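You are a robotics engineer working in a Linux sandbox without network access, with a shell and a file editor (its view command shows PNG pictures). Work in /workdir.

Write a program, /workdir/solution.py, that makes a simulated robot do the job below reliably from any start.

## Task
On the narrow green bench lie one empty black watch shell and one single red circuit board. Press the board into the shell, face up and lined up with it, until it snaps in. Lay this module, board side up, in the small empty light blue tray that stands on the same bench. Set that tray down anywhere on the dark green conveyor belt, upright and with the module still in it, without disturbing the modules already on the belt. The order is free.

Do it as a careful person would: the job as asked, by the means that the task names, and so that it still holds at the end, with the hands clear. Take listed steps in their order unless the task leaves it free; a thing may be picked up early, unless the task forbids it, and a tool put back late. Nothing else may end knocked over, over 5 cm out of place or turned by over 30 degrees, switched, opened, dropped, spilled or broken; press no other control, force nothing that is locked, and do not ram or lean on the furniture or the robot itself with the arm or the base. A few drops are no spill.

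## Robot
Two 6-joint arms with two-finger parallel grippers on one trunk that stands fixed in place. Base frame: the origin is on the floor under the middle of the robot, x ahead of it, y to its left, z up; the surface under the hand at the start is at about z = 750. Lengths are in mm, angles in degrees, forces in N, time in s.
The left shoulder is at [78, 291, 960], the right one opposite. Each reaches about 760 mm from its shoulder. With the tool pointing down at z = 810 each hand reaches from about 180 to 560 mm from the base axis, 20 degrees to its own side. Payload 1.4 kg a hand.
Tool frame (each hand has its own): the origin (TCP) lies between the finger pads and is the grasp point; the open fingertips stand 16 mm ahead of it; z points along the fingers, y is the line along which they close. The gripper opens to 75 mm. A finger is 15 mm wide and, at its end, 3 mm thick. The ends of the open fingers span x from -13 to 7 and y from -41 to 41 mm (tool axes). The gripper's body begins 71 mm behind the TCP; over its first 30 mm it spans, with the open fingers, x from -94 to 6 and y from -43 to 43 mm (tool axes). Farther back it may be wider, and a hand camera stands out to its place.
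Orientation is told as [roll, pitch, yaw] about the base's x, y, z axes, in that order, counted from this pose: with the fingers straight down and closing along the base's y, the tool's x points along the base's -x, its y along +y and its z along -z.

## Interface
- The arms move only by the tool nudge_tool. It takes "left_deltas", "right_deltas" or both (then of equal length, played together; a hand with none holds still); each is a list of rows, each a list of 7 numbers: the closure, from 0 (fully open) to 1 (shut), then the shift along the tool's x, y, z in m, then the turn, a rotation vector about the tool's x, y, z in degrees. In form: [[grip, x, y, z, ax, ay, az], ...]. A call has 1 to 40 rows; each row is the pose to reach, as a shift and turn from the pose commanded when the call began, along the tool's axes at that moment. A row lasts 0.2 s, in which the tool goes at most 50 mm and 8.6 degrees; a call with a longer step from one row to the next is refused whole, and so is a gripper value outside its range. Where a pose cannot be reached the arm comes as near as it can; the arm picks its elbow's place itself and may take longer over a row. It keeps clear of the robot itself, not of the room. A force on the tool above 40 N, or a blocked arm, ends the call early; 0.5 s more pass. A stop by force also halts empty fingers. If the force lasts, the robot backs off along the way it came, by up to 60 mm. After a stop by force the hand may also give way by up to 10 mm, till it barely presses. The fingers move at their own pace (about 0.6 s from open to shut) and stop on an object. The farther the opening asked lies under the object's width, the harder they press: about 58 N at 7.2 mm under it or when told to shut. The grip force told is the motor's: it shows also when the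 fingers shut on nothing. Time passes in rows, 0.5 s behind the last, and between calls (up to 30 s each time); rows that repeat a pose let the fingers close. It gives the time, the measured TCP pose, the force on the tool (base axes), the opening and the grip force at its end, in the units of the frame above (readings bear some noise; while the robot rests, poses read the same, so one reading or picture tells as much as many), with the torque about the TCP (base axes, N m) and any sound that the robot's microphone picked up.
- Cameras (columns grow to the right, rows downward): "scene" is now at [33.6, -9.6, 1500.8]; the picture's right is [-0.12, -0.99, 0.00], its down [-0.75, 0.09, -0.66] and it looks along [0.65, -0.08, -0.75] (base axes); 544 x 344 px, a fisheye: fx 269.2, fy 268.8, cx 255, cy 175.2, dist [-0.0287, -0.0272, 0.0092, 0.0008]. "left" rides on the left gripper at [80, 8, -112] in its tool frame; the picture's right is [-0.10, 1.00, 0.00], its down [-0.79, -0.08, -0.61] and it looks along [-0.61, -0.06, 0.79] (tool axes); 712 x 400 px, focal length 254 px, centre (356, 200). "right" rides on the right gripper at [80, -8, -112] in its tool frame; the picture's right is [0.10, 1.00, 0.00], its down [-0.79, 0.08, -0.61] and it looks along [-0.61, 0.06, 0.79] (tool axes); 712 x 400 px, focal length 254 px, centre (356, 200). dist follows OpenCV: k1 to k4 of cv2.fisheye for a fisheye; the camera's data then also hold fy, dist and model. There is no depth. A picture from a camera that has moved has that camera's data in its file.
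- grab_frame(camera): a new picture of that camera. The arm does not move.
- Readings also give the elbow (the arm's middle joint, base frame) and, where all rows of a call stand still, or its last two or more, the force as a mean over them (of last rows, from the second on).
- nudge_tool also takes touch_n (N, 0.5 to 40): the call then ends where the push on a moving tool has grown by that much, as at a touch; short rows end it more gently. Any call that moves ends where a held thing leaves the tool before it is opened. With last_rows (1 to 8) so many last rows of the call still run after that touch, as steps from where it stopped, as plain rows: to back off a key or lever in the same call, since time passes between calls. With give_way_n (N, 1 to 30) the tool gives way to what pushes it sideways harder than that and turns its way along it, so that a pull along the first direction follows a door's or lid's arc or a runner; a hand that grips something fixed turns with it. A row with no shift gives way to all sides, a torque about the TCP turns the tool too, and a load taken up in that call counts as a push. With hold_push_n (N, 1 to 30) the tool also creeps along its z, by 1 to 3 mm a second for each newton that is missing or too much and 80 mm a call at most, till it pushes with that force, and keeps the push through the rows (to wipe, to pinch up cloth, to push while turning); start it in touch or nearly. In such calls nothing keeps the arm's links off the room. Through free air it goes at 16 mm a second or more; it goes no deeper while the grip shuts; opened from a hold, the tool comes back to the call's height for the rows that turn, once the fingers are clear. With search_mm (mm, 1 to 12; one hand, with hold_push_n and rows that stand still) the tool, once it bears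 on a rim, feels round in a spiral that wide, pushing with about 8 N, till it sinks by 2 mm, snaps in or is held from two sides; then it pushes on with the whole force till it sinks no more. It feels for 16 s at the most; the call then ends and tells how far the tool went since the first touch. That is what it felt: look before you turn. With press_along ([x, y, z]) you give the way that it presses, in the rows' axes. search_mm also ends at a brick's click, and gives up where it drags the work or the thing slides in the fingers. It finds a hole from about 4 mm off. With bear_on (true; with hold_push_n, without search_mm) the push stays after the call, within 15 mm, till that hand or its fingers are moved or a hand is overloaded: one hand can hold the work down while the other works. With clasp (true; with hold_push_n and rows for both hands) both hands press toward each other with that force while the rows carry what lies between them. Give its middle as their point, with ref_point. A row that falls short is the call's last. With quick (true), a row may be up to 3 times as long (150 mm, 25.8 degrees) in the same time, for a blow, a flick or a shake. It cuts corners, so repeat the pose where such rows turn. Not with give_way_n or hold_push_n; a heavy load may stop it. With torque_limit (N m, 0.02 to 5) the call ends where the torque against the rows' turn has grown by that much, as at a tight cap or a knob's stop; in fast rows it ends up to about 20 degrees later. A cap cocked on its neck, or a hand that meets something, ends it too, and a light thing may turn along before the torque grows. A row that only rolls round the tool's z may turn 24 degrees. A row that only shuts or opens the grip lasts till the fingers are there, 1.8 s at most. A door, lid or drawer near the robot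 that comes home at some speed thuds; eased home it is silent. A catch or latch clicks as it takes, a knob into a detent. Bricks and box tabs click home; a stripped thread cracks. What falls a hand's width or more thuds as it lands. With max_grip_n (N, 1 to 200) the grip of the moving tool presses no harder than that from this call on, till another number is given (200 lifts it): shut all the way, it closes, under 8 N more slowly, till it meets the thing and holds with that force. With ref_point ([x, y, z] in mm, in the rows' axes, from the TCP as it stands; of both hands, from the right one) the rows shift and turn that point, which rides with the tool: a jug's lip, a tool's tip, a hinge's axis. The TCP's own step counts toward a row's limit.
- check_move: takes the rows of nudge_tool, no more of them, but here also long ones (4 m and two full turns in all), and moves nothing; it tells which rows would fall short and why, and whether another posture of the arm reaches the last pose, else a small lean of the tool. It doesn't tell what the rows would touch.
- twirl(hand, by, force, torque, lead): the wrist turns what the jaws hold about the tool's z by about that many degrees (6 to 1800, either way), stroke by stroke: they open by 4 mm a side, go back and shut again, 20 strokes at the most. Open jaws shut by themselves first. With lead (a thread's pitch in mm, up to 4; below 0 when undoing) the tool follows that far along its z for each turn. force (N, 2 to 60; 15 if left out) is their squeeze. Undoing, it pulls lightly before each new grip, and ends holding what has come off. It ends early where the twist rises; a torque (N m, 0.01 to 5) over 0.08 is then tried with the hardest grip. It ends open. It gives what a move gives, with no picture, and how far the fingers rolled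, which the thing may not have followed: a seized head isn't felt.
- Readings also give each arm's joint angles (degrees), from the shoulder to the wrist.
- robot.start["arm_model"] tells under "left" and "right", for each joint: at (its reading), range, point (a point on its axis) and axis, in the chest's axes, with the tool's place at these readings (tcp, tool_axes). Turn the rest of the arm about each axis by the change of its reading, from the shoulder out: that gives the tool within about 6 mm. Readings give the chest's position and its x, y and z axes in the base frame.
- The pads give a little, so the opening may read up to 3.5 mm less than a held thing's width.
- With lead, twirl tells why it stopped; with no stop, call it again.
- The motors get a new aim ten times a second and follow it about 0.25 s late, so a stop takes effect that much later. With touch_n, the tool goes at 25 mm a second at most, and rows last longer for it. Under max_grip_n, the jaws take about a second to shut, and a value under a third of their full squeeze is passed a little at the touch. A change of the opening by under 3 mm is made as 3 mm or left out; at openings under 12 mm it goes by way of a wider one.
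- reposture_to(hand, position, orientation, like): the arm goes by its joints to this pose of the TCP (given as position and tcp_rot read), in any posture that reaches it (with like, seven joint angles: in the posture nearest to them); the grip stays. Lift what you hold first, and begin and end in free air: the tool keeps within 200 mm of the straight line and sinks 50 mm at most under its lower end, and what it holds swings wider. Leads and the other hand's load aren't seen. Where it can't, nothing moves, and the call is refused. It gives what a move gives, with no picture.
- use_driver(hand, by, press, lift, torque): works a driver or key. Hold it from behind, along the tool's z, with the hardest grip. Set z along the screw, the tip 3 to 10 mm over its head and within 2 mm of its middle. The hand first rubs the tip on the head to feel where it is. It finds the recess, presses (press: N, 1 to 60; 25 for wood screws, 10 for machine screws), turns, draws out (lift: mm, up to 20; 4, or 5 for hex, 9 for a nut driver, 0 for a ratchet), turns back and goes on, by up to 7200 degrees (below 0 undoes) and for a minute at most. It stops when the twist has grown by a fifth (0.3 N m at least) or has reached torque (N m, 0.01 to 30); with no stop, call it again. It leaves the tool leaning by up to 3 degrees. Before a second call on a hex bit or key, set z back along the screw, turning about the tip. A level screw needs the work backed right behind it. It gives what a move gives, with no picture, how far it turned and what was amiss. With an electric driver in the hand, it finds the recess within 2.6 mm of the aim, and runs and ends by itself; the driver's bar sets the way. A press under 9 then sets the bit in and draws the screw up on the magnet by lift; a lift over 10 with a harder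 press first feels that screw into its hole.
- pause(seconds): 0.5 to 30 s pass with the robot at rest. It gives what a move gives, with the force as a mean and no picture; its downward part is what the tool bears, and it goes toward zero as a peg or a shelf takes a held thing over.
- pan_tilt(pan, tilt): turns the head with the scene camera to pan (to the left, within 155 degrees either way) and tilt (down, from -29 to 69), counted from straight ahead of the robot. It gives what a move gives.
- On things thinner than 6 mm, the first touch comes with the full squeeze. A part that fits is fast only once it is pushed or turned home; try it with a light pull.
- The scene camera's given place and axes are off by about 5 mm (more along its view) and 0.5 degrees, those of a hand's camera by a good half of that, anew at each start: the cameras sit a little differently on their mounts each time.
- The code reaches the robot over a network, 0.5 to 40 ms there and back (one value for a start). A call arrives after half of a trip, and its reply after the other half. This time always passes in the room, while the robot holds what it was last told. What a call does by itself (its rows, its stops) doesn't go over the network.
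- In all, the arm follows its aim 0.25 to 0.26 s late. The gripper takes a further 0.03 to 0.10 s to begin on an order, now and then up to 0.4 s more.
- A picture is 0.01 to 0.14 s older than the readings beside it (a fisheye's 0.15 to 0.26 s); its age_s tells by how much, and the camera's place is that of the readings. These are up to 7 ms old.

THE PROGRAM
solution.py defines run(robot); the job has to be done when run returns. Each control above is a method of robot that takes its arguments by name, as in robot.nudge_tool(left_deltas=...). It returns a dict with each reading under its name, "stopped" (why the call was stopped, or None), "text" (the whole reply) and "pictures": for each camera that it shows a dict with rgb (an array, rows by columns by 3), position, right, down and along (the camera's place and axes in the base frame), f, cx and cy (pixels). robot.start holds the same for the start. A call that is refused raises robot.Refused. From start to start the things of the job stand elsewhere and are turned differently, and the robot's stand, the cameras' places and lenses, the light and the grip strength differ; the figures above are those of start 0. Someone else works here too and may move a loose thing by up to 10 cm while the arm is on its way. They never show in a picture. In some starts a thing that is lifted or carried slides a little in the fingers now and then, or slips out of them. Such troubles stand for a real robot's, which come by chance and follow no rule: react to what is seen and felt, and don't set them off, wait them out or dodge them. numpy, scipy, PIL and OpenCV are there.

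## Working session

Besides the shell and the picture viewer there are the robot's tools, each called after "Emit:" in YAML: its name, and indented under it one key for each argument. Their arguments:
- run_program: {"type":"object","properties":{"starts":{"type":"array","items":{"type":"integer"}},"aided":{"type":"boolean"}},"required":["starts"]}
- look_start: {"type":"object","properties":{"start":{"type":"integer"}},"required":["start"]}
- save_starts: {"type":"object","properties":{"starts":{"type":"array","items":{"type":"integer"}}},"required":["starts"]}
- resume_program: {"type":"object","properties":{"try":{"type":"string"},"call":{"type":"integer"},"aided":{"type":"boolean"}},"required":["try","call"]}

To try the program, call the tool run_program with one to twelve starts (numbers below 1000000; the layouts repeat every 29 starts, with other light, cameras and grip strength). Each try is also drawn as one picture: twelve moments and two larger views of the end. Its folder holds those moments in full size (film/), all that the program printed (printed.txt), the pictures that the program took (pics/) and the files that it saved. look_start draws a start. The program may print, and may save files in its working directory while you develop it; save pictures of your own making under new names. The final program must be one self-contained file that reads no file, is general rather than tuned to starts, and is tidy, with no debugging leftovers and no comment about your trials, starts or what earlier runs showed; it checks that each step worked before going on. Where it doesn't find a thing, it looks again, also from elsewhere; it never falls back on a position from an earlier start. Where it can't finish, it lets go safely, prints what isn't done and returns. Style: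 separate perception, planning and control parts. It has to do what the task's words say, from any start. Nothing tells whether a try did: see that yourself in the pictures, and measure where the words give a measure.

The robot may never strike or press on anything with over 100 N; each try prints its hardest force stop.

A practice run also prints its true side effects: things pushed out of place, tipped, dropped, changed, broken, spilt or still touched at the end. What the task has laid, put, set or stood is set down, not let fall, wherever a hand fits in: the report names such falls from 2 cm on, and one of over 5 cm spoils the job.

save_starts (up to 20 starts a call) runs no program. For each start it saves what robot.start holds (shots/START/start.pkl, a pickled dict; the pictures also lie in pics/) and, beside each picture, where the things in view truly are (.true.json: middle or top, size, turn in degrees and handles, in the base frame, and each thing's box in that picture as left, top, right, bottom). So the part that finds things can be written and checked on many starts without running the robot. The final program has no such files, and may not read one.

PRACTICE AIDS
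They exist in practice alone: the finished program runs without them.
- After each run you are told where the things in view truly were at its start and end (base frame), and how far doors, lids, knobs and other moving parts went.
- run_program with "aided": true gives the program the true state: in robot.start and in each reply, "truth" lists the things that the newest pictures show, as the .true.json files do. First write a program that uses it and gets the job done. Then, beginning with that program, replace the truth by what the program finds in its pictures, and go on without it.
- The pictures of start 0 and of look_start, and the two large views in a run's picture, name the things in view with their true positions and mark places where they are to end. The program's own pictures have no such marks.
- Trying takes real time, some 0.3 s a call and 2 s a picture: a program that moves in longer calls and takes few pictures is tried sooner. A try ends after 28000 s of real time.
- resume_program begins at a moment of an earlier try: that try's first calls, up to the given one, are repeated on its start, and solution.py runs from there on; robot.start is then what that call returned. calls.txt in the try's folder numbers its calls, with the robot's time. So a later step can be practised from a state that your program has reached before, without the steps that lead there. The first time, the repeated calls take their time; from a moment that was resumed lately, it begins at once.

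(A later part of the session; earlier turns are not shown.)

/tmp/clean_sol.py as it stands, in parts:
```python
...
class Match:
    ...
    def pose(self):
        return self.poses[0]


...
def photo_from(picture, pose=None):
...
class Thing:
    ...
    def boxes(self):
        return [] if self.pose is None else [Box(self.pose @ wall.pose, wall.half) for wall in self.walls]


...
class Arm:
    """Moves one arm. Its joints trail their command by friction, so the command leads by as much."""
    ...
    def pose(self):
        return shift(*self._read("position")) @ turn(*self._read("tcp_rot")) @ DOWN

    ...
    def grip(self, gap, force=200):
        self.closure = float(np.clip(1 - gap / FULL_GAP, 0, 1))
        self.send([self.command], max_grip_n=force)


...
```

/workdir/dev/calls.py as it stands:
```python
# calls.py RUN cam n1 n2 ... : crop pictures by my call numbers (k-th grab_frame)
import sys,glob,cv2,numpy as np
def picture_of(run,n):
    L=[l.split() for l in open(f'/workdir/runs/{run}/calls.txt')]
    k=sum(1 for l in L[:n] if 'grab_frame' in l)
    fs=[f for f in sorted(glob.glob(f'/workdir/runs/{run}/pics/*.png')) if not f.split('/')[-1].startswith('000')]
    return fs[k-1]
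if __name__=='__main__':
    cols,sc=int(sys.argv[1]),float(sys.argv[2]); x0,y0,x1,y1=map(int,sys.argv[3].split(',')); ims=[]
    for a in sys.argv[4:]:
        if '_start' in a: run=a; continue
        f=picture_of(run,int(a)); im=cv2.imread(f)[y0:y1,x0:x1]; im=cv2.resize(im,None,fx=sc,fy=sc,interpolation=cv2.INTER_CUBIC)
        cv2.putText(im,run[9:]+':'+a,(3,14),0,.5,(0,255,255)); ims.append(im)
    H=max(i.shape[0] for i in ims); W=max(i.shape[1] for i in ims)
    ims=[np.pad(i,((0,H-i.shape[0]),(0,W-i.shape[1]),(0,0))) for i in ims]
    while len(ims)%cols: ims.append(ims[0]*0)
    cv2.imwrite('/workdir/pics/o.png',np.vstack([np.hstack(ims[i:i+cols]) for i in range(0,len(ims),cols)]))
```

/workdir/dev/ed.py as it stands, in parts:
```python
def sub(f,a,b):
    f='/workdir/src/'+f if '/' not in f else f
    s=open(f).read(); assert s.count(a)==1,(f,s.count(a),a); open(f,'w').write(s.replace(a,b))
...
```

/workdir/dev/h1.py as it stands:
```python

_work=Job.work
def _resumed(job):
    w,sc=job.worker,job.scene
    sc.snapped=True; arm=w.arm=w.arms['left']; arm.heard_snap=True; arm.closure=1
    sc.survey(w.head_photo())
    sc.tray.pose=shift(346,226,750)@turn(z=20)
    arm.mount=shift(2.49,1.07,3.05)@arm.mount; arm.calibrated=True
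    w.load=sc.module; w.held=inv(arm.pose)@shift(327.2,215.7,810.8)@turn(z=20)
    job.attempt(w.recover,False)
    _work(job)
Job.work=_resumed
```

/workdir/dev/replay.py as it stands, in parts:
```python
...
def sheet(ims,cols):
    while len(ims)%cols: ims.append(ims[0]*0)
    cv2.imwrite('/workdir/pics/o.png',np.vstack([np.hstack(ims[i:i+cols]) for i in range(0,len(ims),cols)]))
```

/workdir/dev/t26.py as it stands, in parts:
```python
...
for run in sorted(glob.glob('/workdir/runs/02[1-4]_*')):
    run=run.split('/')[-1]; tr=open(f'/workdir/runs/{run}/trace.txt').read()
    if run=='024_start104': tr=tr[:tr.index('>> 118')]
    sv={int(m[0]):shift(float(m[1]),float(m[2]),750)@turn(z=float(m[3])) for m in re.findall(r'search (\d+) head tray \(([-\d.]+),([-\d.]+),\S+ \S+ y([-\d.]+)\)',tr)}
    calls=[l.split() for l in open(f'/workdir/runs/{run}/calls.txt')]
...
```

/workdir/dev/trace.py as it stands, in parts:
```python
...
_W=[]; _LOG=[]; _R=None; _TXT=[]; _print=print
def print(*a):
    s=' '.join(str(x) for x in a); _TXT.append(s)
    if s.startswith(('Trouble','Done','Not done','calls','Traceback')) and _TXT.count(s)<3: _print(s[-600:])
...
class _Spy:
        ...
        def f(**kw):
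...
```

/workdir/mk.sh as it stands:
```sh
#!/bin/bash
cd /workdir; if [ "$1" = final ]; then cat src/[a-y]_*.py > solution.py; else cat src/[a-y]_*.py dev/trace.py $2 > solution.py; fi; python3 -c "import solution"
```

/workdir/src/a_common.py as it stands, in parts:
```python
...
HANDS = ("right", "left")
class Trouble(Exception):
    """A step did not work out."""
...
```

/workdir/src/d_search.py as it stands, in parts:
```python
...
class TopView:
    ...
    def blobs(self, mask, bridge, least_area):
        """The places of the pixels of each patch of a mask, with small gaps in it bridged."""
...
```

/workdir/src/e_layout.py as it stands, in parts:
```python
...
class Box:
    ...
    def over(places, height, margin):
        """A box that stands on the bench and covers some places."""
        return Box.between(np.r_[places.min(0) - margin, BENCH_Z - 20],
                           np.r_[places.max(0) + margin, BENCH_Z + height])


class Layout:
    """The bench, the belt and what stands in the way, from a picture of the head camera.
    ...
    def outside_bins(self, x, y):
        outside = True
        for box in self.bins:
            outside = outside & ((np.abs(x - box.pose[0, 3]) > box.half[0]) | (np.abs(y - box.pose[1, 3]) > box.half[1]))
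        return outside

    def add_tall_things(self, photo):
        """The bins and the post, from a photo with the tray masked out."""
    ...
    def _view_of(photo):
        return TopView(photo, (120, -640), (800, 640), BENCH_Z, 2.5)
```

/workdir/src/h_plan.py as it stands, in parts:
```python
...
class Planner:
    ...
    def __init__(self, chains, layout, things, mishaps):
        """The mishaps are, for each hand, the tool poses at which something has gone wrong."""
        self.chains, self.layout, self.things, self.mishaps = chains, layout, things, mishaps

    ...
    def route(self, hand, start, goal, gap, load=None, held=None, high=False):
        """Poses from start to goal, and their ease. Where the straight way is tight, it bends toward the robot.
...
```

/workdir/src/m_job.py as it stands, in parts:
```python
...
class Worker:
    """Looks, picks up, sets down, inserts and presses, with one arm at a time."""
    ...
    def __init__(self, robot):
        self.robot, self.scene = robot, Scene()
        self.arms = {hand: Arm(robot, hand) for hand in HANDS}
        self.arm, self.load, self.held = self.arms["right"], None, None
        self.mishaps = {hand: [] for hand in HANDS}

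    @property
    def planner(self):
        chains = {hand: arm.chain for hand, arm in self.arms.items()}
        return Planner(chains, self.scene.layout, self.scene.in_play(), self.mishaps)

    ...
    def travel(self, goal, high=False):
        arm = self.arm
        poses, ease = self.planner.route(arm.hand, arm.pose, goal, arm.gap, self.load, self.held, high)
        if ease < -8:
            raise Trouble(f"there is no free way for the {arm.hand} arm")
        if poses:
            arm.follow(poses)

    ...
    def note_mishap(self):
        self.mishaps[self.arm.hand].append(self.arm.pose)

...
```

```bash
cd /workdir; ./mk.sh; cut -c1-200 runs/026_start104/trace.txt | head -70
```

```text
    search 1 head tray (402.6,184.7,750.0 t0.0,0.0 y-170.0) l0.85
    search 1 head tray (403.4,177.8,750.0 t0.0,0.0 y-170.0) l0.82
    search 1 head module (284.0,280.0,750.0 t0.0,0.0 y90.0) l0.48
    search 1 head module (333.4,140.8,754.0 t0.0,0.0 y90.0) l0.15
>> 1 t115 recover  ule[328, 214, 817]/21/3 ray[400, 169, 774]/13/0 ard[338, 226, 819]/22/3
    fit 4 module (321.8,216.3,822.4 t1.6,-0.2 y20.1) moved [-0.1 -0.   0.   0.3  0.2  0.1]
>> 6 t122 set_down  ule[323, 215, 828]/21/2 ray[400, 169, 774]/13/0 ard[333, 227, 830]/22/2
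    touch True 11.2 [0.4, 0.7, 3.8]
    release module ule[329, -3, 755]/1/2 ray[400, 169, 774]/13/0 ard[342, 5, 757]/2/2
>> 18 t132 survey ule[329, -3, 755]/1/2 ray[400, 169, 774]/13/0 ard[342, 5, 757]/2/2
    search 22 head tray (402.6,188.6,750.0 t0.0,0.0 y-170.0) l0.93
    search 22 head tray (403.4,174.0,750.0 t0.0,0.0 y-170.0) l0.92
    search 22 head module (335.3,4.1,750.0 t0.0,0.0 y0.0) l0.96
    search 22 head module (333.4,130.3,754.0 t0.0,0.0 y100.0) l0.15
>> 22 t139 lay_in_tray left (383.1,164.7,754.0 t0.0,0.0 y10.0) c0.18 ule[329, -4, 755]/1/0 ray[400, 169, 774]/13/0 ard[342, 5, 757]/2/2
>> 22 t139 pick module left  ule[329, -4, 755]/1/0 ray[400, 169, 774]/13/0 ard[342, 5, 757]/2/2
    search 27 hand module (327.4,2.8,750.0 t0.0,0.0 y0.0) l0.93
    fit 27 module (327.8,3.2,749.2 t0.5,-2.6 y-0.0) moved [ 0.3  0.3 -0.8  2.6  0.5 -0. ]
    fit 30 module (328.9,1.7,750.5 t1.6,-2.2 y-0.1) moved [ 1.1 -1.4  1.4 -0.4  1.1 -0.1]
    fit 32 module (330.7,1.7,751.2 t1.8,-2.3 y0.3) moved [1.7 0.1 0.8 0.  0.1 0.3]
    fit 34 module (330.8,1.3,751.2 t1.9,-2.3 y0.2) moved [ 0.1 -0.4  0.   0.1  0.1 -0.1]
    shut 35 16.1
    fit 37 module (331.2,2.2,769.4 t1.8,-2.5 y0.4) moved [-0.1  0.6 -0.1 -0.  -0.3  0.1]
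    fit 40 module (382.1,164.1,810.9 t0.6,0.4 y10.1) moved [-0.  -0.1 -0.  -0.4  0.5  0.1]
    slide 40 (403.4,174.0,750.0 t0.0,0.0 y-170.0) 0.94
    fit 40 tray (394.1,174.4,749.2 t2.5,-2.3 y-167.9) moved [ 9.1 -2.  -0.8 -2.7 -2.   2. ]
    fit 43 module (375.1,162.8,778.9 t2.4,-2.2 y12.1) moved [ 0.   0.   0.  -0.1 -0.1 -0. ]
    fit 43 tray (394.5,172.4,749.0 t2.5,-2.3 y-168.0) moved [ 0.   2.1 -0.1 -0.   0.1 -0. ]
>> 43 t164 set_down  ule[376, 160, 784]/13/1 ray[400, 169, 774]/13/0 ard[387, 170, 786]/14/1
    touch True 10.9 [-2.6, 1.7, 3.9]
    release module ule[374, 160, 759]/13/0 ray[400, 169, 774]/13/0 ard[385, 170, 761]/14/1
>> 54 t174 survey ule[374, 160, 759]/13/0 ray[400, 169, 774]/13/0 ard[385, 170, 761]/14/1
   !! 55 nudge_tool ['the left forearm leant on something, up to 13 N', 'stopped in row 7 (left hand): the arm was blocked; the commanded pose is now the measured one']
Trouble: stopped in row 7 (left hand): the arm was blocked; the commanded pose is now the measured one
>> 55 t176 recover  ule[374, 160, 759]/13/0 ray[400, 169, 774]/13/0 ard[385, 170, 761]/14/1
>> 57 t178 survey ule[374, 160, 759]/13/0 ray[400, 169, 774]/13/0 ard[385, 170, 761]/14/1
   !! 58 nudge_tool ['the left forearm leant on something, up to 5 N']
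    search 60 head tray (402.6,188.6,750.0 t0.0,0.0 y-170.0) l0.90
    search 60 head tray (403.4,174.0,750.0 t0.0,0.0 y-170.0) l0.88
    search 60 head module (532.1,318.5,750.0 t0.0,0.0 y0.0) l0.57
    search 60 head module (381.7,169.9,754.0 t0.0,0.0 y10.0) l0.96
    route left (584.5,69.1,811.0 t10.8,-19.9 y-104.8) 23 e12
>> 60 t182 carry tray left (636.2,60.0,746.0 t0.0,0.0 y-100.0) c0.27 ule[374, 160, 759]/13/0 ray[400, 169, 774]/13/0 ard[385, 170, 761]/14/1
>> 60 t182 pick tray left  ule[374, 160, 759]/13/0 ray[400, 169, 774]/13/0 ard[385, 170, 761]/14/1
    route left (394.3,225.7,837.0 t-15.0,-17.0 y-174.8) 14 e14
   !! 62 nudge_tool ['the left forearm leant on something, up to 20 N', 'stopped in row 14 (left hand): the arm was blocked (forearm on something outside); the commanded pose is now the measured one']
Trouble: stopped in row 14 (left hand): the arm was blocked (forearm on something outside); the commanded pose is now the measured one
>> 62 t189 recover  ule[374, 160, 759]/13/0 ray[400, 169, 774]/13/0 ard[385, 170, 761]/14/1
   !! 63 nudge_tool ['the left forearm leant on something, up to 8 N']
   !! 64 reposture_to ['the left forearm leant on something, up to 8 N']
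>> 64 t191 survey ule[374, 160, 759]/13/0 ray[400, 169, 774]/13/0 ard[385, 170, 761]/14/1
   !! 65 nudge_tool ['the left forearm leant on something, up to 5 N']
    search 67 head tray (402.6,188.6,750.0 t0.0,0.0 y-170.0) l0.90
    search 67 head tray (403.4,174.0,750.0 t0.0,0.0 y-170.0) l0.88
    search 67 head module (532.1,318.5,750.0 t0.0,0.0 y0.0) l0.57
    search 67 head module (381.7,169.9,754.0 t0.0,0.0 y10.0) l0.96
    route left (584.5,69.1,811.0 t10.8,-19.9 y-104.8) 23 e12
>> 67 t195 carry tray left (636.2,60.0,746.0 t0.0,0.0 y-100.0) c0.27 ule[374, 160, 759]/13/0 ray[400, 169, 774]/13/0 ard[385, 170, 761]/14/1
>> 67 t195 pick tray left  ule[374, 160, 759]/13/0 ray[400, 169, 774]/13/0 ard[385, 170, 761]/14/1
    route left (394.3,225.7,837.0 t-15.0,-17.0 y-174.8) 14 e14
   !! 69 nudge_tool ['the left forearm leant on something, up to 11 N', 'stopped in row 14 (left hand): the arm was blocked; the commanded pose is now the measured one']
Trouble: stopped in row 14 (left hand): the arm was blocked; the commanded pose is now the measured one
>> 69 t201 recover  ule[374, 160, 759]/13/0 ray[400, 169, 774]/13/0 ard[385, 170, 761]/14/1
>> 71 t203 survey ule[374, 160, 759]/13/0 ray[400, 169, 774]/13/0 ard[385, 170, 761]/14/1
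    search 74 head tray (402.6,188.6,750.0 t0.0,0.0 y-170.0) l0.90
    search 74 head tray (403.4,174.0,750.0 t0.0,0.0 y-170.0) l0.88
    search 74 head module (532.1,318.5,750.0 t0.0,0.0 y0.0) l0.57
    search 74 head module (381.7,169.9,754.0 t0.0,0.0 y10.0) l0.96
    route left (584.5,69.1,811.0 t10.8,-19.9 y-104.8) 23 e12
>> 74 t207 carry tray left (636.2,60.0,746.0 t0.0,0.0 y-100.0) c0.27 ule[374, 160, 759]/13/0 ray[400, 169, 774]/13/0 ard[385, 170, 761]/14/1
```

View /workdir/runs/026_start104/film.png

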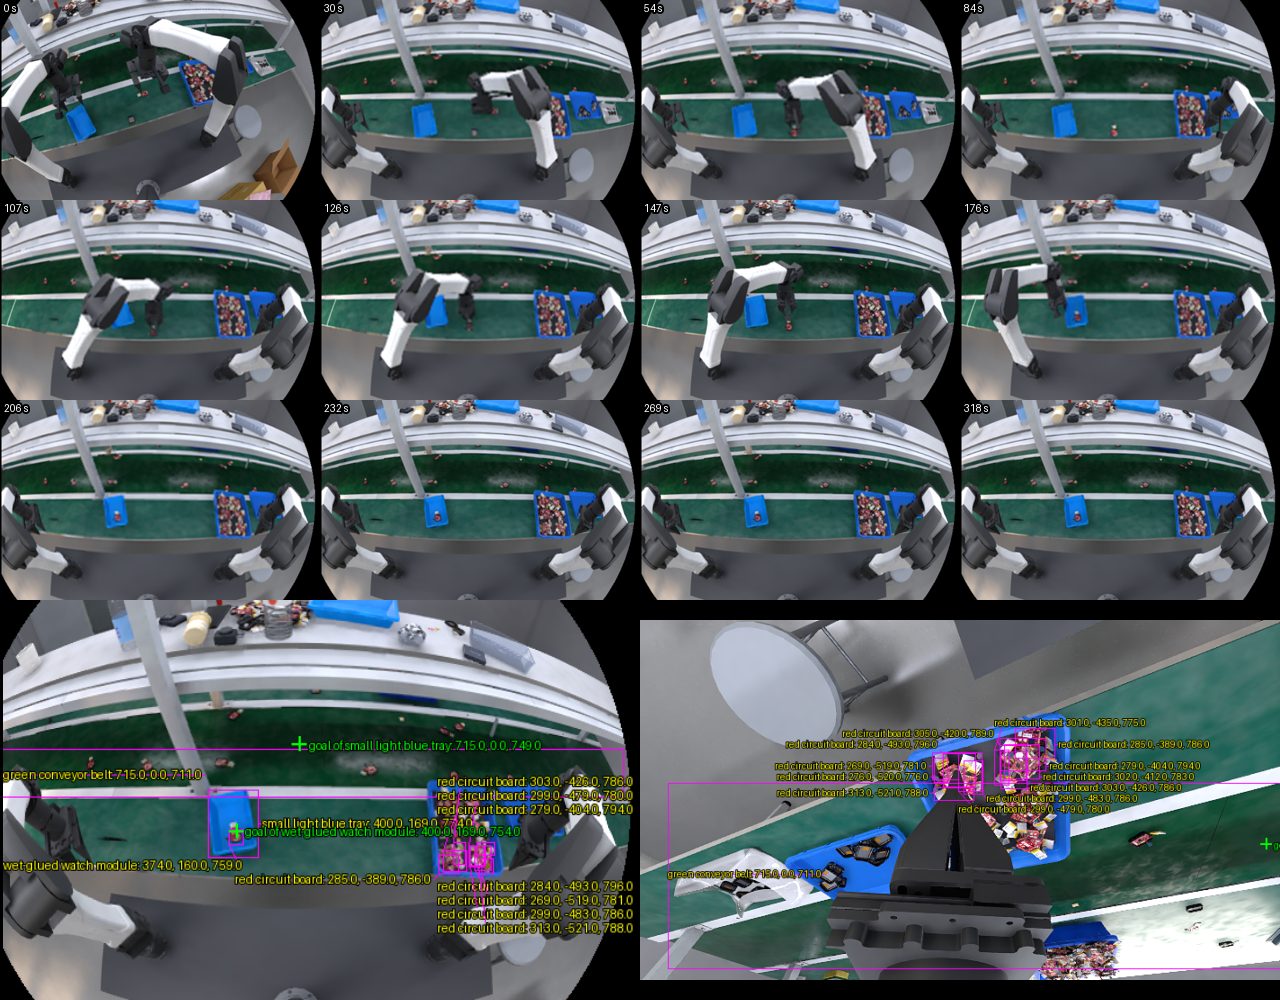

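```bash
cd /workdir/dev; export OMP_NUM_THREADS=1; cat > t27.py <<'E'
from replay import *
import json,re
def load(f):
    j=json.load(open(f[:-4]+'.json')); j['rgb']=cv2.imread(f)[...,::-1].copy(); return photo_from(j)
def posts(ph):
    lay=Layout(ph); lay.add_tall_things(ph)
    view=lay._view_of(ph)
    grey = (np.ptp(view.rgb, axis=-1) < 0.3 * view.rgb.max(-1)) & (view.rgb.min(-1) > 60)
    behind = (view.x > lay.belt + 8) & (view.x < lay.belt + 30) & lay.outside_bins(view.x, view.y)
    bl=view.blobs(grey&behind&view.seen,0,300); out=[]
    for b,p in zip([b for b in lay.boxes[1:] if b.half[2]>300],bl):
        m=np.isin(view.x+1000*view.y,p[:,0]+1000*p[:,1]); c=view.rgb[m]
        out.append('y%.0f a%d s%.2f v%d'%(b.pose[1,3],len(p)*6.25,np.median(np.ptp(c,axis=1)/c.max(1)),np.median(c.min(1))))
    return out
print(sorted(glob.glob('/workdir/runs/026_start104/pics/*scene.png'))[:8])
for run in sorted(glob.glob('/workdir/runs/02[1-5]_*')):
    run=run.split('/')[-1]; tr=open(f'/workdir/runs/{run}/trace.txt').read()
    n=int(re.findall(r'search (\d+) head tray',tr)[0])
    print(run[2:].replace('_start',':'),posts(load(picture_of(run,n))),end=' | ')
E
python3 t27.py; cd ..; python3 dev/calls.py 1 1.5 0,0,544,344 024_start104 104
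```

```text
['/workdir/runs/026_start104/pics/125_scene.png', '/workdir/runs/026_start104/pics/129_scene.png', '/workdir/runs/026_start104/pics/148_scene.png', '/workdir/runs/026_start104/pics/153_scene.png', '/workdir/runs/026_start104/pics/156_scene.png', '/workdir/runs/026_start104/pics/165_scene.png', '/workdir/runs/026_start104/pics/189_scene.png', '/workdir/runs/026_start104/pics/197_scene.png']
1:0 ['y269 a1487 s0.12 v115'] | 1:10 ['y283 a1481 s0.04 v159'] | 1:11 ['y265 a1425 s0.20 v127'] | 1:12 ['y279 a1475 s0.14 v108'] | 1:4 ['y271 a1431 s0.10 v136'] | 1:5 ['y272 a1487 s0.10 v118'] | 1:6 ['y221 a1375 s0.09 v140', 'y525 a406 s0.20 v73'] | 1:7 ['y129 a1237 s0.09 v123'] | 1:8 ['y278 a1406 s0.12 v113'] | 1:9 ['y225 a1387 s0.10 v133'] | 2:13 ['y274 a1475 s0.07 v158'] | 2:15 ['y274 a1437 s0.04 v148'] | 2:16 ['y276 a1481 s0.18 v142'] | 2:18 ['y219 a1387 s0.04 v135'] | 2:19 ['y327 a1537 s0.06 v118'] | 2:20 ['y268 a1456 s0.13 v126'] | 2:21 ['y219 a1287 s0.19 v119'] | 2:22 ['y319 a1456 s0.18 v110'] | 2:24 ['y274 a1406 s0.16 v118'] | 2:25 ['y275 a1412 s0.02 v129'] | 2:26 ['y276 a1387 s0.10 v114'] | 2:27 ['y221 a1387 s0.12 v120'] | 3:12 ['y279 a1475 s0.14 v108'] | 3:17 ['y280 a1537 s0.08 v164'] | 3:20 ['y268 a1456 s0.13 v126'] | 3:22 ['y319 a1506 s0.18 v109'] | 3:23 ['y272 a1443 s0.06 v138'] | 3:49 ['y273 a1543 s0.06 v149'] | 3:6 ['y221 a1375 s0.09 v140'] | 3:8 ['y278 a1393 s0.13 v113'] | 4:100 ['y267 a1431 s0.15 v133'] | 4:101 ['y270 a1443 s0.08 v122'] | 4:102 ['y282 a1468 s0.06 v132'] | 4:103 ['y286 a1456 s0.16 v132'] | 4:104 ['y284 a1468 s0.12 v137'] | 4:105 ['y235 a1431 s0.13 v146'] | 4:106 ['y315 a1525 s0.04 v155', 'y518 a437 s0.24 v70'] | 4:107 ['y261 a1450 s0.04 v145'] | 4:108 ['y226 a1343 s0.15 v111', 'y524 a837 s0.18 v79'] | 4:109 ['y311 a1587 s0.16 v121', 'y495 a643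 s0.16 v100'] | 4:110 ['y271 a1412 s0.05 v130'] | 4:111 ['y273 a1425 s0.07 v148'] | 5:10 ['y283 a1481 s0.04 v159'] | 5:104 ['y284 a1450 s0.13 v136'] | 5:106 ['y315 a1525 s0.04 v155', 'y518 a437 s0.24 v70'] | 5:108 ['y226 a1343 s0.15 v111', 'y524 a837 s0.18 v79'] | 5:21 ['y219 a1287 s0.19 v119'] | 5:4 ['y272 a1462 s0.11 v135'] | 
```

```bash
cd /workdir/dev; export OMP_NUM_THREADS=1; cat > t28.py <<'E'
exec(open('t27.py').read().split("print(sorted")[0])
ph=load('/workdir/runs/026_start104/pics/125_scene.png'); print('harness picture, unmasked:',posts(ph))
ims=[cv2.resize(ph.rgb[...,::-1],None,fx=1,fy=1)]
for run in ('024_start108','024_start109'):
    tr=open(f'/workdir/runs/{run}/trace.txt').read(); n=int(re.findall(r'search (\d+) head tray',tr)[0]); p=load(picture_of(run,n))
    v=Layout._view_of(p); ims.append(cv2.resize(np.rot90(v.rgb.astype(np.uint8))[:,::-1][...,::-1].copy(),(544,344)))
sheet(ims,3)
E
python3 t28.py
```

```text
harness picture, unmasked: ['y267 a743 s0.16 v120', 'y520 a812 s0.17 v94']
```

View /workdir/pics/o.png

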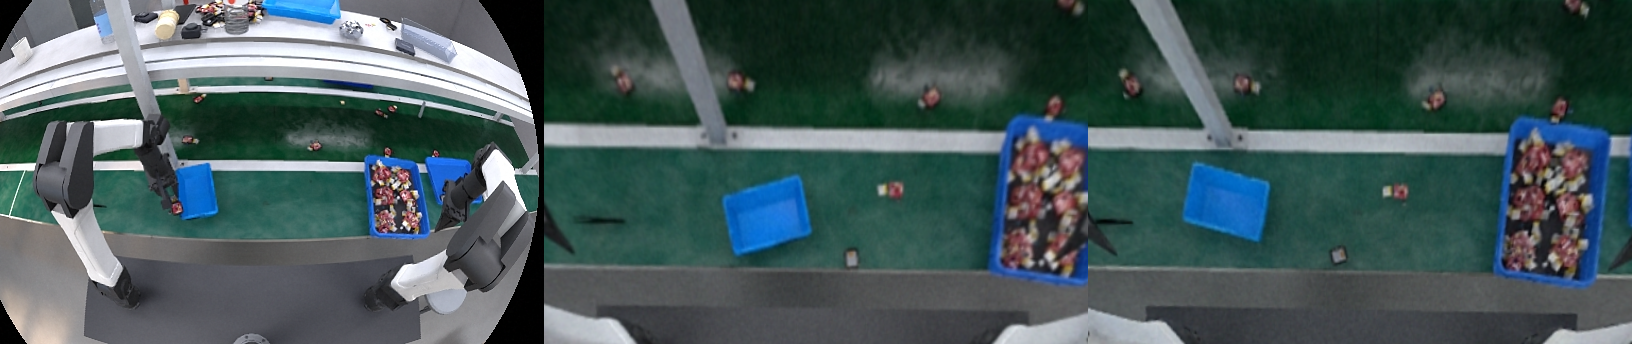

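```bash
cd /workdir; python3 - <<'E'
exec(open('dev/ed.py').read())
sub('m_job.py','''        self.mishaps = {hand: [] for hand in HANDS}
''','''        self.aim, self.mishaps = self.arm.pose, {hand: [] for hand in HANDS}
''')
sub('m_job.py','''        arm = self.arm
        poses, ease = self.planner.route(''','''        arm, self.aim = self.arm, goal
        poses, ease = self.planner.route(''')
sub('m_job.py','''        self.mishaps[self.arm.hand].append(self.arm.pose)''','''        self.mishaps[self.arm.hand].append(self.aim)''')
sub('h_plan.py','the tool poses at which something has gone wrong.','the tool poses at or on the way to which something went wrong.')
sub('e_layout.py','< 0.3 * view.rgb.max(-1)','< 0.35 * view.rgb.max(-1)')
sub('/workdir/dev/h1.py',"    sc.tray.pose=","    print('boxes',[(b.pose[:2,3].round(),b.half[2]) for b in sc.layout.boxes])\n    sc.layout.boxes.append(Box.over(np.array([[515,284]]),800,22))\n    sc.tray.pose=")
E
./mk.sh x dev/h1.py
```

```text
(no output)
```

Emit:
resume_program:
  try: "024_start104"
  call: 105
  aided: true

```text
start 104: the program ran to its end; ended at 217 s after 89 calls; force stops 0; side effects: none; picture: runs/027_start104/film.png
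truly, at the start (base frame, mm): wet-glued watch module middle [296.0, -30.0, 755.0], turned -2.0 degrees; small light blue tray top [344.0, 224.0, 754.0], turned 16.0 degrees; small light blue tray middle [344.0, 224.0, 774.0], turned 16.0 degrees; green conveyor belt middle [715.0, 0.0, 711.0], turned 90.0 degrees; wet-glued red circuit board middle [413.0, -127.0, 754.0], turned 90.0 degrees; red circuit board middle [324.0, -386.0, 792.0], turned 118.0 degrees; red circuit board middle [285.0, -389.0, 786.0], turned 68.0 degrees; red circuit board middle [293.0, -378.0, 779.0], turned 26.0 degrees; red circuit board middle [360.0, -397.0, 786.0], turned 84.0 degrees; red circuit board middle [279.0, -404.0, 794.0], turned -158.0 degrees; red circuit board middle [382.0, -396.0, 782.0], turned 158.0 degrees; fitted red circuit board middle [619.0, 223.0, 752.0], turned -94.0 degrees; red circuit board middle [305.0, -420.0, 789.0], turned 23.0 degrees; red circuit board middle [302.0, -412.0, 783.0], turned -45.0 degrees; red circuit board middle [303.0, -426.0, 786.0], turned -60.0 degrees; red circuit board middle [399.0, -412.0, 801.0], turned 38.0 degrees
truly, at the end (base frame, mm): wet-glued watch module middle [611.0, 93.0, 755.0], turned -10.0 degrees; small light blue tray top [645.0, 90.0, 750.0], turned -9.0 degrees; small light blue tray middle [645.0, 90.0, 770.0], turned -9.0 degrees; green conveyor belt middle [715.0, 0.0, 711.0], turned 90.0 degrees; red circuit board middle [284.0, -493.0, 796.0], turned 111.0 degrees; red circuit board middle [269.0, -519.0, 781.0], turned -176.0 degrees; red circuit board middle [279.0, -404.0, 794.0], turned -158.0 degrees; red circuit board middle [299.0, -483.0, 786.0], turned 137.0 degrees; red circuit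 board middle [276.0, -520.0, 776.0], turned -163.0 degrees; red circuit board middle [299.0, -479.0, 780.0], turned 11.0 degrees; red circuit board middle [303.0, -426.0, 786.0], turned -60.0 degrees; red circuit board middle [285.0, -389.0, 786.0], turned 68.0 degrees; red circuit board middle [305.0, -420.0, 789.0], turned 23.0 degrees; red circuit board middle [302.0, -412.0, 783.0], turned -45.0 degrees; red circuit board middle [301.0, -435.0, 775.0], turned -57.0 degrees; red circuit board middle [313.0, -521.0, 788.0], turned -104.0 degrees
Done: the tray stands on the belt with the module in it.
calls 89 t 216.5 cpu 17
```

```bash
cd /workdir; ./mk.sh; grep -E "boxes|!!|route|Trouble" runs/027_start104/trace.txt | cut -c1-400; echo; grep -l "leant" runs/02[0-5]*/trace.txt; grep -h "!!" runs/02[2-5]*/trace.txt | grep -v "heard: snap'\]" | sed 's/!! [0-9]* //' | cut -c1-150 | sort | uniq -c | sort -rn | head -20
```

```text
boxes [(array([870.,   0.]), np.float64(63.0)), (array([ 397., -476.]), np.float64(45.0)), (array([ 792., -536.]), np.float64(25.0)), (array([ 594., -509.]), np.float64(25.0)), (array([ 610., -216.]), np.float64(25.0)), (array([641., 241.]), np.float64(25.0))]
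    route left (363.2,1.8,789.7 t-2.0,-0.6 y-171.4) 12 e6
    route left (407.2,171.2,829.4 t-1.9,-0.7 y-161.8) 9 e13
    route left (200.0,460.0,960.0 t0.0,0.0 y-150.0) 21 e10
    route left (570.9,104.7,811.0 t14.6,-2.6 y80.0) 11 e12
    route left (572.4,106.4,811.9 t14.9,-1.4 y80.3) 14 e11
    route left (200.0,460.0,960.0 t0.0,0.0 y-150.0) 26 e7

      3    nudge_tool ['stopped in row 3 (left hand): the held thing left the tool; the commanded pose is now the measured one']
      1    reposture_to ['heard: thud']
      1    nudge_tool ['stopped in row 7 (left hand): the held thing left the tool; the commanded pose is now the measured one']
      1    nudge_tool ['stopped in row 6 (right hand): the held thing left the tool; the commanded pose is now the measured one']
      1    nudge_tool ['stopped in row 6 (left hand): the held thing left the tool; the commanded pose is now the measured one']
      1    nudge_tool ['stopped in row 5 (right hand): the held thing left the tool; the commanded pose is now the measured one']
      1    nudge_tool ['stopped in row 4 (left hand): the held thing left the tool; the commanded pose is now the measured one']
      1    nudge_tool ['heard: thud, thud, thud, thud']
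      1    nudge_tool ['heard: snap', 'stopped in row 3 (right hand): the force on the tool passed its limit at 40 N (the readings are from after the stop); t
      1    nudge_tool ['heard: pop, thud, thud, thud, thud', 'stopped in row 1 (left hand): the force on the tool passed its limit at 114 N (the readings are 
      1    nudge_tool ["left hand out of reach, approached as far as the arm can: row 20 (row 20: the arm would meet the robot's body; short by 3.0 mm and 0.0
      1    nudge_tool ["left hand out of reach, approached as far as the arm can: row 1 (row 1: the arm would meet the robot's body; short by 9.0 mm and 1.0 d
```

```bash
cd /workdir; cat > dev/h2.py <<'E'

_FAULTS=[('tray',0.55),('module',1.0),('tray',0.9),('module',0.6),('board',1.0),('rim',0)]
_done=[0]; _follow=Arm.follow; _creep=Arm.creep; _travel=Worker.travel; _on=[0]
def _fault():
    return _FAULTS[_TABLE.get(tuple(np.round(_R.start['right_position']).astype(int)),0)]
def _drop(arm,w):
    arm.grip(w.load.opening); arm.grip(0); _done[0]=1; arm.command,arm.in_step=arm.pose,False
    raise Trouble('INJECTED drop %s'%(_fault(),))
def _f(arm,poses):
    w=_W[0]; name,share=_fault()
    if _on[0] and not _done[0] and w.load and w.load.name==name and len(poses)>2:
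        _follow(arm,poses[:max(int(share*len(poses)),1)]); _drop(arm,w)
    _follow(arm,poses)
def _t(w,*a,**k):
    _on[0]=1
    try: _travel(w,*a,**k)
    finally: _on[0]=0
def _c(arm,*a):
    if not _done[0] and _fault()[0]=='rim': _drop(arm,_W[0])
    _creep(arm,*a)
Arm.follow=_f; Worker.travel=_t; Arm.creep=_c
E
python3 - <<'E'
import pickle,numpy as np
T={}
for k,s in enumerate([1,2,3,5,7,9]):
    st=pickle.load(open(f'/workdir/shots/{s}/start.pkl','rb')); T[tuple(int(v) for v in np.round(st['right_position']))]=k
open('/workdir/dev/h2.py','a').write('_TABLE=%r\n'%T); print(T)
E
./mk.sh x dev/h2.py
```

```text
{(310, -122, 955): 0, (303, -141, 990): 1, (239, -490, 1003): 2, (306, -133, 955): 3, (303, -252, 954): 4, (341, -197, 954): 5}
```

Emit:
run_program:
  starts: [1,2,3,5,7,9]
  aided: true

```text
start 1: the program ran to its end; ended at 246 s after 214 calls; force stops 0; side effects: none; picture: runs/028_start1/film.png
truly, at the start (base frame, mm): wet-glued watch module middle [283.0, -3.0, 755.0], turned -101.0 degrees; small light blue tray top [341.0, 160.0, 754.0], turned -172.0 degrees; small light blue tray middle [341.0, 160.0, 774.0], turned -172.0 degrees; green conveyor belt middle [716.0, 0.0, 711.0], turned 90.0 degrees; wet-glued red circuit board middle [412.0, -127.0, 754.0], turned 90.0 degrees; red circuit board middle [324.0, -386.0, 792.0], turned 118.0 degrees; red circuit board middle [285.0, -389.0, 786.0], turned 68.0 degrees; red circuit board middle [293.0, -378.0, 779.0], turned 26.0 degrees; red circuit board middle [360.0, -397.0, 786.0], turned 84.0 degrees; red circuit board middle [382.0, -396.0, 782.0], turned 158.0 degrees; red circuit board middle [279.0, -404.0, 794.0], turned -158.0 degrees; red circuit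 board middle [305.0, -420.0, 789.0], turned 23.0 degrees; red circuit board middle [302.0, -412.0, 783.0], turned -45.0 degrees; red circuit board middle [303.0, -426.0, 786.0], turned -60.0 degrees; red circuit board middle [399.0, -413.0, 801.0], turned 38.0 degrees; red circuit board middle [387.0, -418.0, 785.0], turned -24.0 degrees
truly, at the end (base frame, mm): wet-glued watch module middle [655.0, 87.0, 755.0], turned -131.0 degrees; small light blue tray top [647.0, 66.0, 750.0], turned 52.0 degrees; small light blue tray middle [647.0, 66.0, 770.0], turned 52.0 degrees; green conveyor belt middle [716.0, 0.0, 711.0], turned 90.0 degrees; red circuit board middle [284.0, -493.0, 796.0], turned 111.0 degrees; red circuit board middle [279.0, -404.0, 794.0], turned -158.0 degrees; red circuit board middle [269.0, -519.0, 781.0], turned -176.0 degrees; red circuit board middle [299.0, -483.0, 786.0], turned 137.0 degrees; red circuit board middle [285.0, -389.0, 786.0], turned 68.0 degrees; red circuit board middle [276.0, -520.0, 776.0], turned -163.0 degrees; red circuit board middle [303.0, -426.0, 786.0], turned -60.0 degrees; red circuit board middle [305.0, -420.0, 789.0], turned 23.0 degrees; red circuit board middle [302.0, -412.0, 783.0], turned -45.0 degrees; red circuit board middle [298.0, -479.0, 780.0], turned 11.0 degrees; red circuit board middle [301.0, -436.0, 775.0], turned -57.0 degrees; red circuit board middle [313.0, -522.0, 788.0], turned -104.0 degrees
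Trouble: INJECTED drop ('tray', 0.55)
Done: the tray stands on the belt with the module in it.
calls 214 t 245.7 cpu 32

start 2: the program ran to its end; ended at 209 s after 204 calls; force stops 0; side effects: none; picture: runs/028_start2/film.png
truly, at the start (base frame, mm): wet-glued watch module middle [314.0, -89.0, 755.0], turned -4.0 degrees; small light blue tray top [381.0, 60.0, 754.0], turned -100.0 degrees; small light blue tray middle [381.0, 60.0, 774.0], turned -100.0 degrees; green conveyor belt middle [716.0, 0.0, 711.0], turned 90.0 degrees; wet-glued red circuit board middle [412.0, -127.0, 754.0], turned 90.0 degrees; red circuit board middle [324.0, -386.0, 792.0], turned 118.0 degrees; red circuit board middle [285.0, -389.0, 786.0], turned 68.0 degrees; red circuit board middle [293.0, -378.0, 779.0], turned 26.0 degrees; red circuit board middle [279.0, -404.0, 794.0], turned -158.0 degrees; red circuit board middle [360.0, -397.0, 786.0], turned 84.0 degrees; red circuit board middle [382.0, -396.0, 782.0], turned 158.0 degrees; red circuit board middle [305.0, -420.0, 789.0], turned 23.0 degrees; red circuit board middle [302.0, -412.0, 783.0], turned -45.0 degrees; red circuit board middle [303.0, -426.0, 786.0], turned -60.0 degrees; red circuit board middle [399.0, -413.0, 801.0], turned 38.0 degrees; red circuit board middle [387.0, -418.0, 785.0], turned -24.0 degrees
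truly, at the end (base frame, mm): wet-glued watch module middle [626.0, 72.0, 755.0], turned -89.0 degrees; small light blue tray top [633.0, 66.0, 750.0], turned -89.0 degrees; small light blue tray middle [633.0, 66.0, 770.0], turned -89.0 degrees; green conveyor belt middle [716.0, 0.0, 711.0], turned 90.0 degrees; red circuit board middle [284.0, -493.0, 796.0], turned 111.0 degrees; red circuit board middle [269.0, -519.0, 781.0], turned -176.0 degrees; red circuit board middle [279.0, -404.0, 794.0], turned -158.0 degrees; red circuit board middle [299.0, -483.0, 786.0], turned 137.0 degrees; red circuit board middle [276.0, -520.0, 776.0], turned -163.0 degrees; red circuit board middle [298.0, -479.0, 780.0], turned 11.0 degrees; red circuit board middle [303.0, -426.0, 786.0], turned -60.0 degrees; red circuit board middle [285.0, -389.0, 786.0], turned 68.0 degrees; red circuit board middle [305.0, -420.0, 789.0], turned 23.0 degrees; red circuit board middle [302.0, -412.0, 783.0], turned -45.0 degrees; red circuit board middle [313.0, -522.0, 788.0], turned -104.0 degrees; red circuit board middle [301.0, -436.0, 775.0], turned -57.0 degrees
Trouble: INJECTED drop ('module', 1.0)
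Done: the tray stands on the belt with the module in it.
calls 204 t 208.8 cpu 32

start 3: the program ran to its end; ended at 218 s after 205 calls; force stops 0; side effects: none; picture: runs/028_start3/film.png
truly, at the start (base frame, mm): wet-glued watch module middle [471.0, -196.0, 755.0], turned 157.0 degrees; small light blue tray top [400.0, 25.0, 754.0], turned 144.0 degrees; small light blue tray middle [400.0, 25.0, 774.0], turned 144.0 degrees; green conveyor belt middle [716.0, -50.0, 711.0], turned 90.0 degrees; red circuit board middle [279.0, -454.0, 794.0], turned -158.0 degrees; red circuit board middle [284.0, -543.0, 796.0], turned 111.0 degrees; red circuit board middle [303.0, -476.0, 786.0], turned -60.0 degrees; red circuit board middle [299.0, -533.0, 786.0], turned 137.0 degrees; red circuit board middle [285.0, -439.0, 786.0], turned 68.0 degrees; red circuit board middle [305.0, -470.0, 789.0], turned 23.0 degrees; red circuit board middle [269.0, -569.0, 781.0], turned -176.0 degrees; red circuit board middle [302.0, -462.0, 783.0], turned -45.0 degrees; red circuit board middle [298.0, -529.0, 780.0], turned 11.0 degrees; red circuit board middle [301.0, -486.0, 775.0], turned -57.0 degrees; red circuit board middle [324.0, -436.0, 792.0], turned 118.0 degrees; red circuit board middle [276.0, -570.0, 776.0], turned -163.0 degrees
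truly, at the end (base frame, mm): wet-glued watch module middle [681.0, -98.0, 755.0], turned 130.0 degrees; small light blue tray top [666.0, -85.0, 750.0], turned 130.0 degrees; small light blue tray middle [666.0, -85.0, 770.0], turned 130.0 degrees; green conveyor belt middle [716.0, -50.0, 711.0], turned 90.0 degrees; red circuit board middle [279.0, -454.0, 794.0], turned -158.0 degrees; red circuit board middle [285.0, -439.0, 786.0], turned 68.0 degrees; red circuit board middle [284.0, -543.0, 796.0], turned 111.0 degrees; red circuit board middle [303.0, -476.0, 786.0], turned -60.0 degrees; red circuit board middle [305.0, -470.0, 789.0], turned 23.0 degrees; red circuit board middle [302.0, -462.0, 783.0], turned -45.0 degrees; red circuit board middle [293.0, -428.0, 779.0], turned 26.0 degrees; red circuit board middle [324.0, -436.0, 792.0], turned 118.0 degrees; red circuit board middle [299.0, -533.0, 786.0], turned 137.0 degrees; red circuit board middle [301.0, -486.0, 775.0], turned -57.0 degrees; red circuit board middle [269.0, -569.0, 781.0], turned -176.0 degrees; red circuit board middle [298.0, -529.0, 780.0], turned 11.0 degrees
Trouble: INJECTED drop ('tray', 0.9)
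Done: the tray stands on the belt with the module in it.
calls 205 t 217.6 cpu 32

start 5: the program ran to its end; ended at 866 s after 721 calls; force stops 0; side effects: far module tipped; picture: runs/028_start5/film.png
truly, at the start (base frame, mm): wet-glued watch module middle [303.0, -119.0, 755.0], turned -121.0 degrees; small light blue tray top [321.0, 50.0, 754.0], turned 99.0 degrees; small light blue tray middle [321.0, 50.0, 774.0], turned 99.0 degrees; green conveyor belt middle [666.0, 0.0, 711.0], turned 90.0 degrees; wet-glued red circuit board middle [362.0, -127.0, 754.0], turned 90.0 degrees; red circuit board middle [274.0, -386.0, 792.0], turned 118.0 degrees; red circuit board middle [243.0, -378.0, 779.0], turned 26.0 degrees; red circuit board middle [235.0, -389.0, 786.0], turned 68.0 degrees; red circuit board middle [332.0, -396.0, 782.0], turned 158.0 degrees; red circuit board middle [310.0, -397.0, 786.0], turned 84.0 degrees; fitted red circuit board middle [551.0, -208.0, 758.0], turned 125.0 degrees; red circuit board middle [349.0, -413.0, 801.0], turned 38.0 degrees; red circuit board middle [229.0, -404.0, 794.0], turned -158.0 degrees; red circuit board middle [337.0, -418.0, 785.0], turned -24.0 degrees; red circuit board middle [255.0, -420.0, 789.0], turned 23.0 degrees; black watch module middle [553.0, -223.0, 751.0], turned 125.0 degrees
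truly, at the end (base frame, mm): wet-glued watch module middle [609.0, 54.0, 756.0], turned -123.0 degrees; small light blue tray top [605.0, 40.0, 750.0], turned 51.0 degrees; small light blue tray middle [605.0, 40.0, 770.0], turned 51.0 degrees; green conveyor belt middle [666.0, 0.0, 711.0], turned 90.0 degrees; red circuit board middle [234.0, -493.0, 796.0], turned 111.0 degrees; red circuit board middle [229.0, -404.0, 794.0], turned -158.0 degrees; red circuit board middle [249.0, -483.0, 786.0], turned 137.0 degrees; red circuit board middle [253.0, -426.0, 786.0], turned -60.0 degrees; red circuit board middle [219.0, -519.0, 781.0], turned -176.0 degrees; red circuit board middle [248.0, -479.0, 780.0], turned 11.0 degrees; red circuit board middle [255.0, -420.0, 789.0], turned 23.0 degrees; red circuit board middle [226.0, -520.0, 776.0], turned -163.0 degrees; red circuit board middle [252.0, -412.0, 783.0], turned -45.0 degrees; red circuit board middle [251.0, -436.0, 775.0], turned -57.0 degrees; red circuit board middle [235.0, -389.0, 786.0], turned 68.0 degrees; red circuit board middle [263.0, -522.0, 788.0], turned -104.0 degrees
Trouble: the right arm fell short
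Trouble: the right arm fell short
Trouble: the fingers did not get round the module
Trouble: INJECTED drop ('module', 0.6)
Trouble: there is no free way for the right arm
Trouble: the module is not under the hand
Trouble: the module is not under the hand
Done: the tray stands on the belt with the module in it.
calls 721 t 865.8 cpu 157

start 7: the program ran to its end; ended at 234 s after 202 calls; force stops 0; side effects: none; picture: runs/028_start7/film.png
truly, at the start (base frame, mm): wet-glued watch module middle [316.0, -192.0, 755.0], turned -156.0 degrees; small light blue tray top [309.0, -18.0, 754.0], turned 102.0 degrees; small light blue tray middle [309.0, -18.0, 774.0], turned 102.0 degrees; green conveyor belt middle [666.0, -150.0, 711.0], turned 90.0 degrees; wet-glued red circuit board middle [362.0, -277.0, 754.0], turned 90.0 degrees; red circuit board middle [274.0, -536.0, 792.0], turned 118.0 degrees; fitted red circuit board middle [551.0, -358.0, 758.0], turned 125.0 degrees; red circuit board middle [243.0, -528.0, 779.0], turned 26.0 degrees; red circuit board middle [235.0, -539.0, 786.0], turned 68.0 degrees; red circuit board middle [332.0, -546.0, 782.0], turned 158.0 degrees; red circuit board middle [310.0, -547.0, 786.0], turned 84.0 degrees; black watch module middle [553.0, -373.0, 751.0], turned 125.0 degrees; red circuit board middle [349.0, -563.0, 801.0], turned 38.0 degrees; red circuit board middle [229.0, -554.0, 794.0], turned -158.0 degrees; red circuit board middle [255.0, -570.0, 789.0], turned 23.0 degrees; red circuit board middle [337.0, -568.0, 785.0], turned -24.0 degrees
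truly, at the end (base frame, mm): wet-glued watch module middle [567.0, -197.0, 755.0], turned -4.0 degrees; small light blue tray top [587.0, -195.0, 750.0], turned -5.0 degrees; small light blue tray middle [587.0, -195.0, 770.0], turned -5.0 degrees; green conveyor belt middle [666.0, -150.0, 711.0], turned 90.0 degrees; red circuit board middle [235.0, -539.0, 786.0], turned 68.0 degrees; red circuit board middle [274.0, -536.0, 792.0], turned 118.0 degrees; red circuit board middle [229.0, -554.0, 794.0], turned -158.0 degrees; red circuit board middle [243.0, -528.0, 779.0], turned 26.0 degrees; red circuit board middle [255.0, -570.0, 789.0], turned 23.0 degrees; red circuit board middle [253.0, -576.0, 786.0], turned -60.0 degrees; red circuit board middle [252.0, -562.0, 783.0], turned -45.0 degrees; red circuit board middle [251.0, -586.0, 775.0], turned -57.0 degrees; red circuit board middle [310.0, -547.0, 786.0], turned 84.0 degrees; red circuit board middle [332.0, -546.0, 782.0], turned 158.0 degrees; black tweezers middle [300.0, 400.0, 755.0], turned 90.0 degrees; red circuit board middle [308.0, -594.0, 789.0], turned -180.0 degrees
Trouble: INJECTED drop ('board', 1.0)
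Done: the tray stands on the belt with the module in it.
calls 202 t 234.4 cpu 37

start 9: the program ran to its end; ended at 314 s after 275 calls; force stops 0; side effects: none; picture: runs/028_start9/film.png
truly, at the start (base frame, mm): wet-glued watch module middle [404.0, -81.0, 755.0], turned -118.0 degrees; small light blue tray top [370.0, 152.0, 754.0], turned 65.0 degrees; small light blue tray middle [370.0, 152.0, 774.0], turned 65.0 degrees; green conveyor belt middle [716.0, -50.0, 711.0], turned 90.0 degrees; wet-glued red circuit board middle [412.0, -177.0, 754.0], turned 90.0 degrees; red circuit board middle [324.0, -436.0, 792.0], turned 118.0 degrees; red circuit board middle [293.0, -428.0, 779.0], turned 26.0 degrees; red circuit board middle [285.0, -439.0, 786.0], turned 68.0 degrees; red circuit board middle [360.0, -447.0, 786.0], turned 84.0 degrees; red circuit board middle [382.0, -446.0, 782.0], turned 158.0 degrees; red circuit board middle [279.0, -454.0, 794.0], turned -158.0 degrees; red circuit board middle [399.0, -463.0, 801.0], turned 38.0 degrees; red circuit board middle [305.0, -470.0, 789.0], turned 23.0 degrees; red circuit board middle [302.0, -462.0, 783.0], turned -45.0 degrees; red circuit board middle [303.0, -476.0, 786.0], turned -60.0 degrees; red circuit board middle [387.0, -468.0, 785.0], turned -24.0 degrees
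truly, at the end (base frame, mm): wet-glued watch module middle [608.0, 13.0, 755.0], turned -104.0 degrees; small light blue tray top [617.0, -5.0, 750.0], turned 81.0 degrees; small light blue tray middle [617.0, -5.0, 770.0], turned 81.0 degrees; green conveyor belt middle [716.0, -50.0, 711.0], turned 90.0 degrees; red circuit board middle [279.0, -454.0, 794.0], turned -158.0 degrees; red circuit board middle [285.0, -439.0, 786.0], turned 68.0 degrees; red circuit board middle [284.0, -543.0, 796.0], turned 111.0 degrees; red circuit board middle [303.0, -476.0, 786.0], turned -60.0 degrees; red circuit board middle [305.0, -470.0, 789.0], turned 23.0 degrees; red circuit board middle [302.0, -462.0, 783.0], turned -45.0 degrees; red circuit board middle [299.0, -533.0, 786.0], turned 137.0 degrees; red circuit board middle [293.0, -428.0, 779.0], turned 26.0 degrees; red circuit board middle [269.0, -569.0, 781.0], turned -176.0 degrees; red circuit board middle [324.0, -436.0, 792.0], turned 118.0 degrees; red circuit board middle [301.0, -486.0, 775.0], turned -57.0 degrees; red circuit board middle [298.0, -529.0, 780.0], turned 11.0 degrees
Trouble: the fingers did not get round the board
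Trouble: INJECTED drop ('rim', 0)
Trouble: the tray is no longer where it was
Done: the tray stands on the belt with the module in it.
calls 275 t 313.9 cpu 50
```

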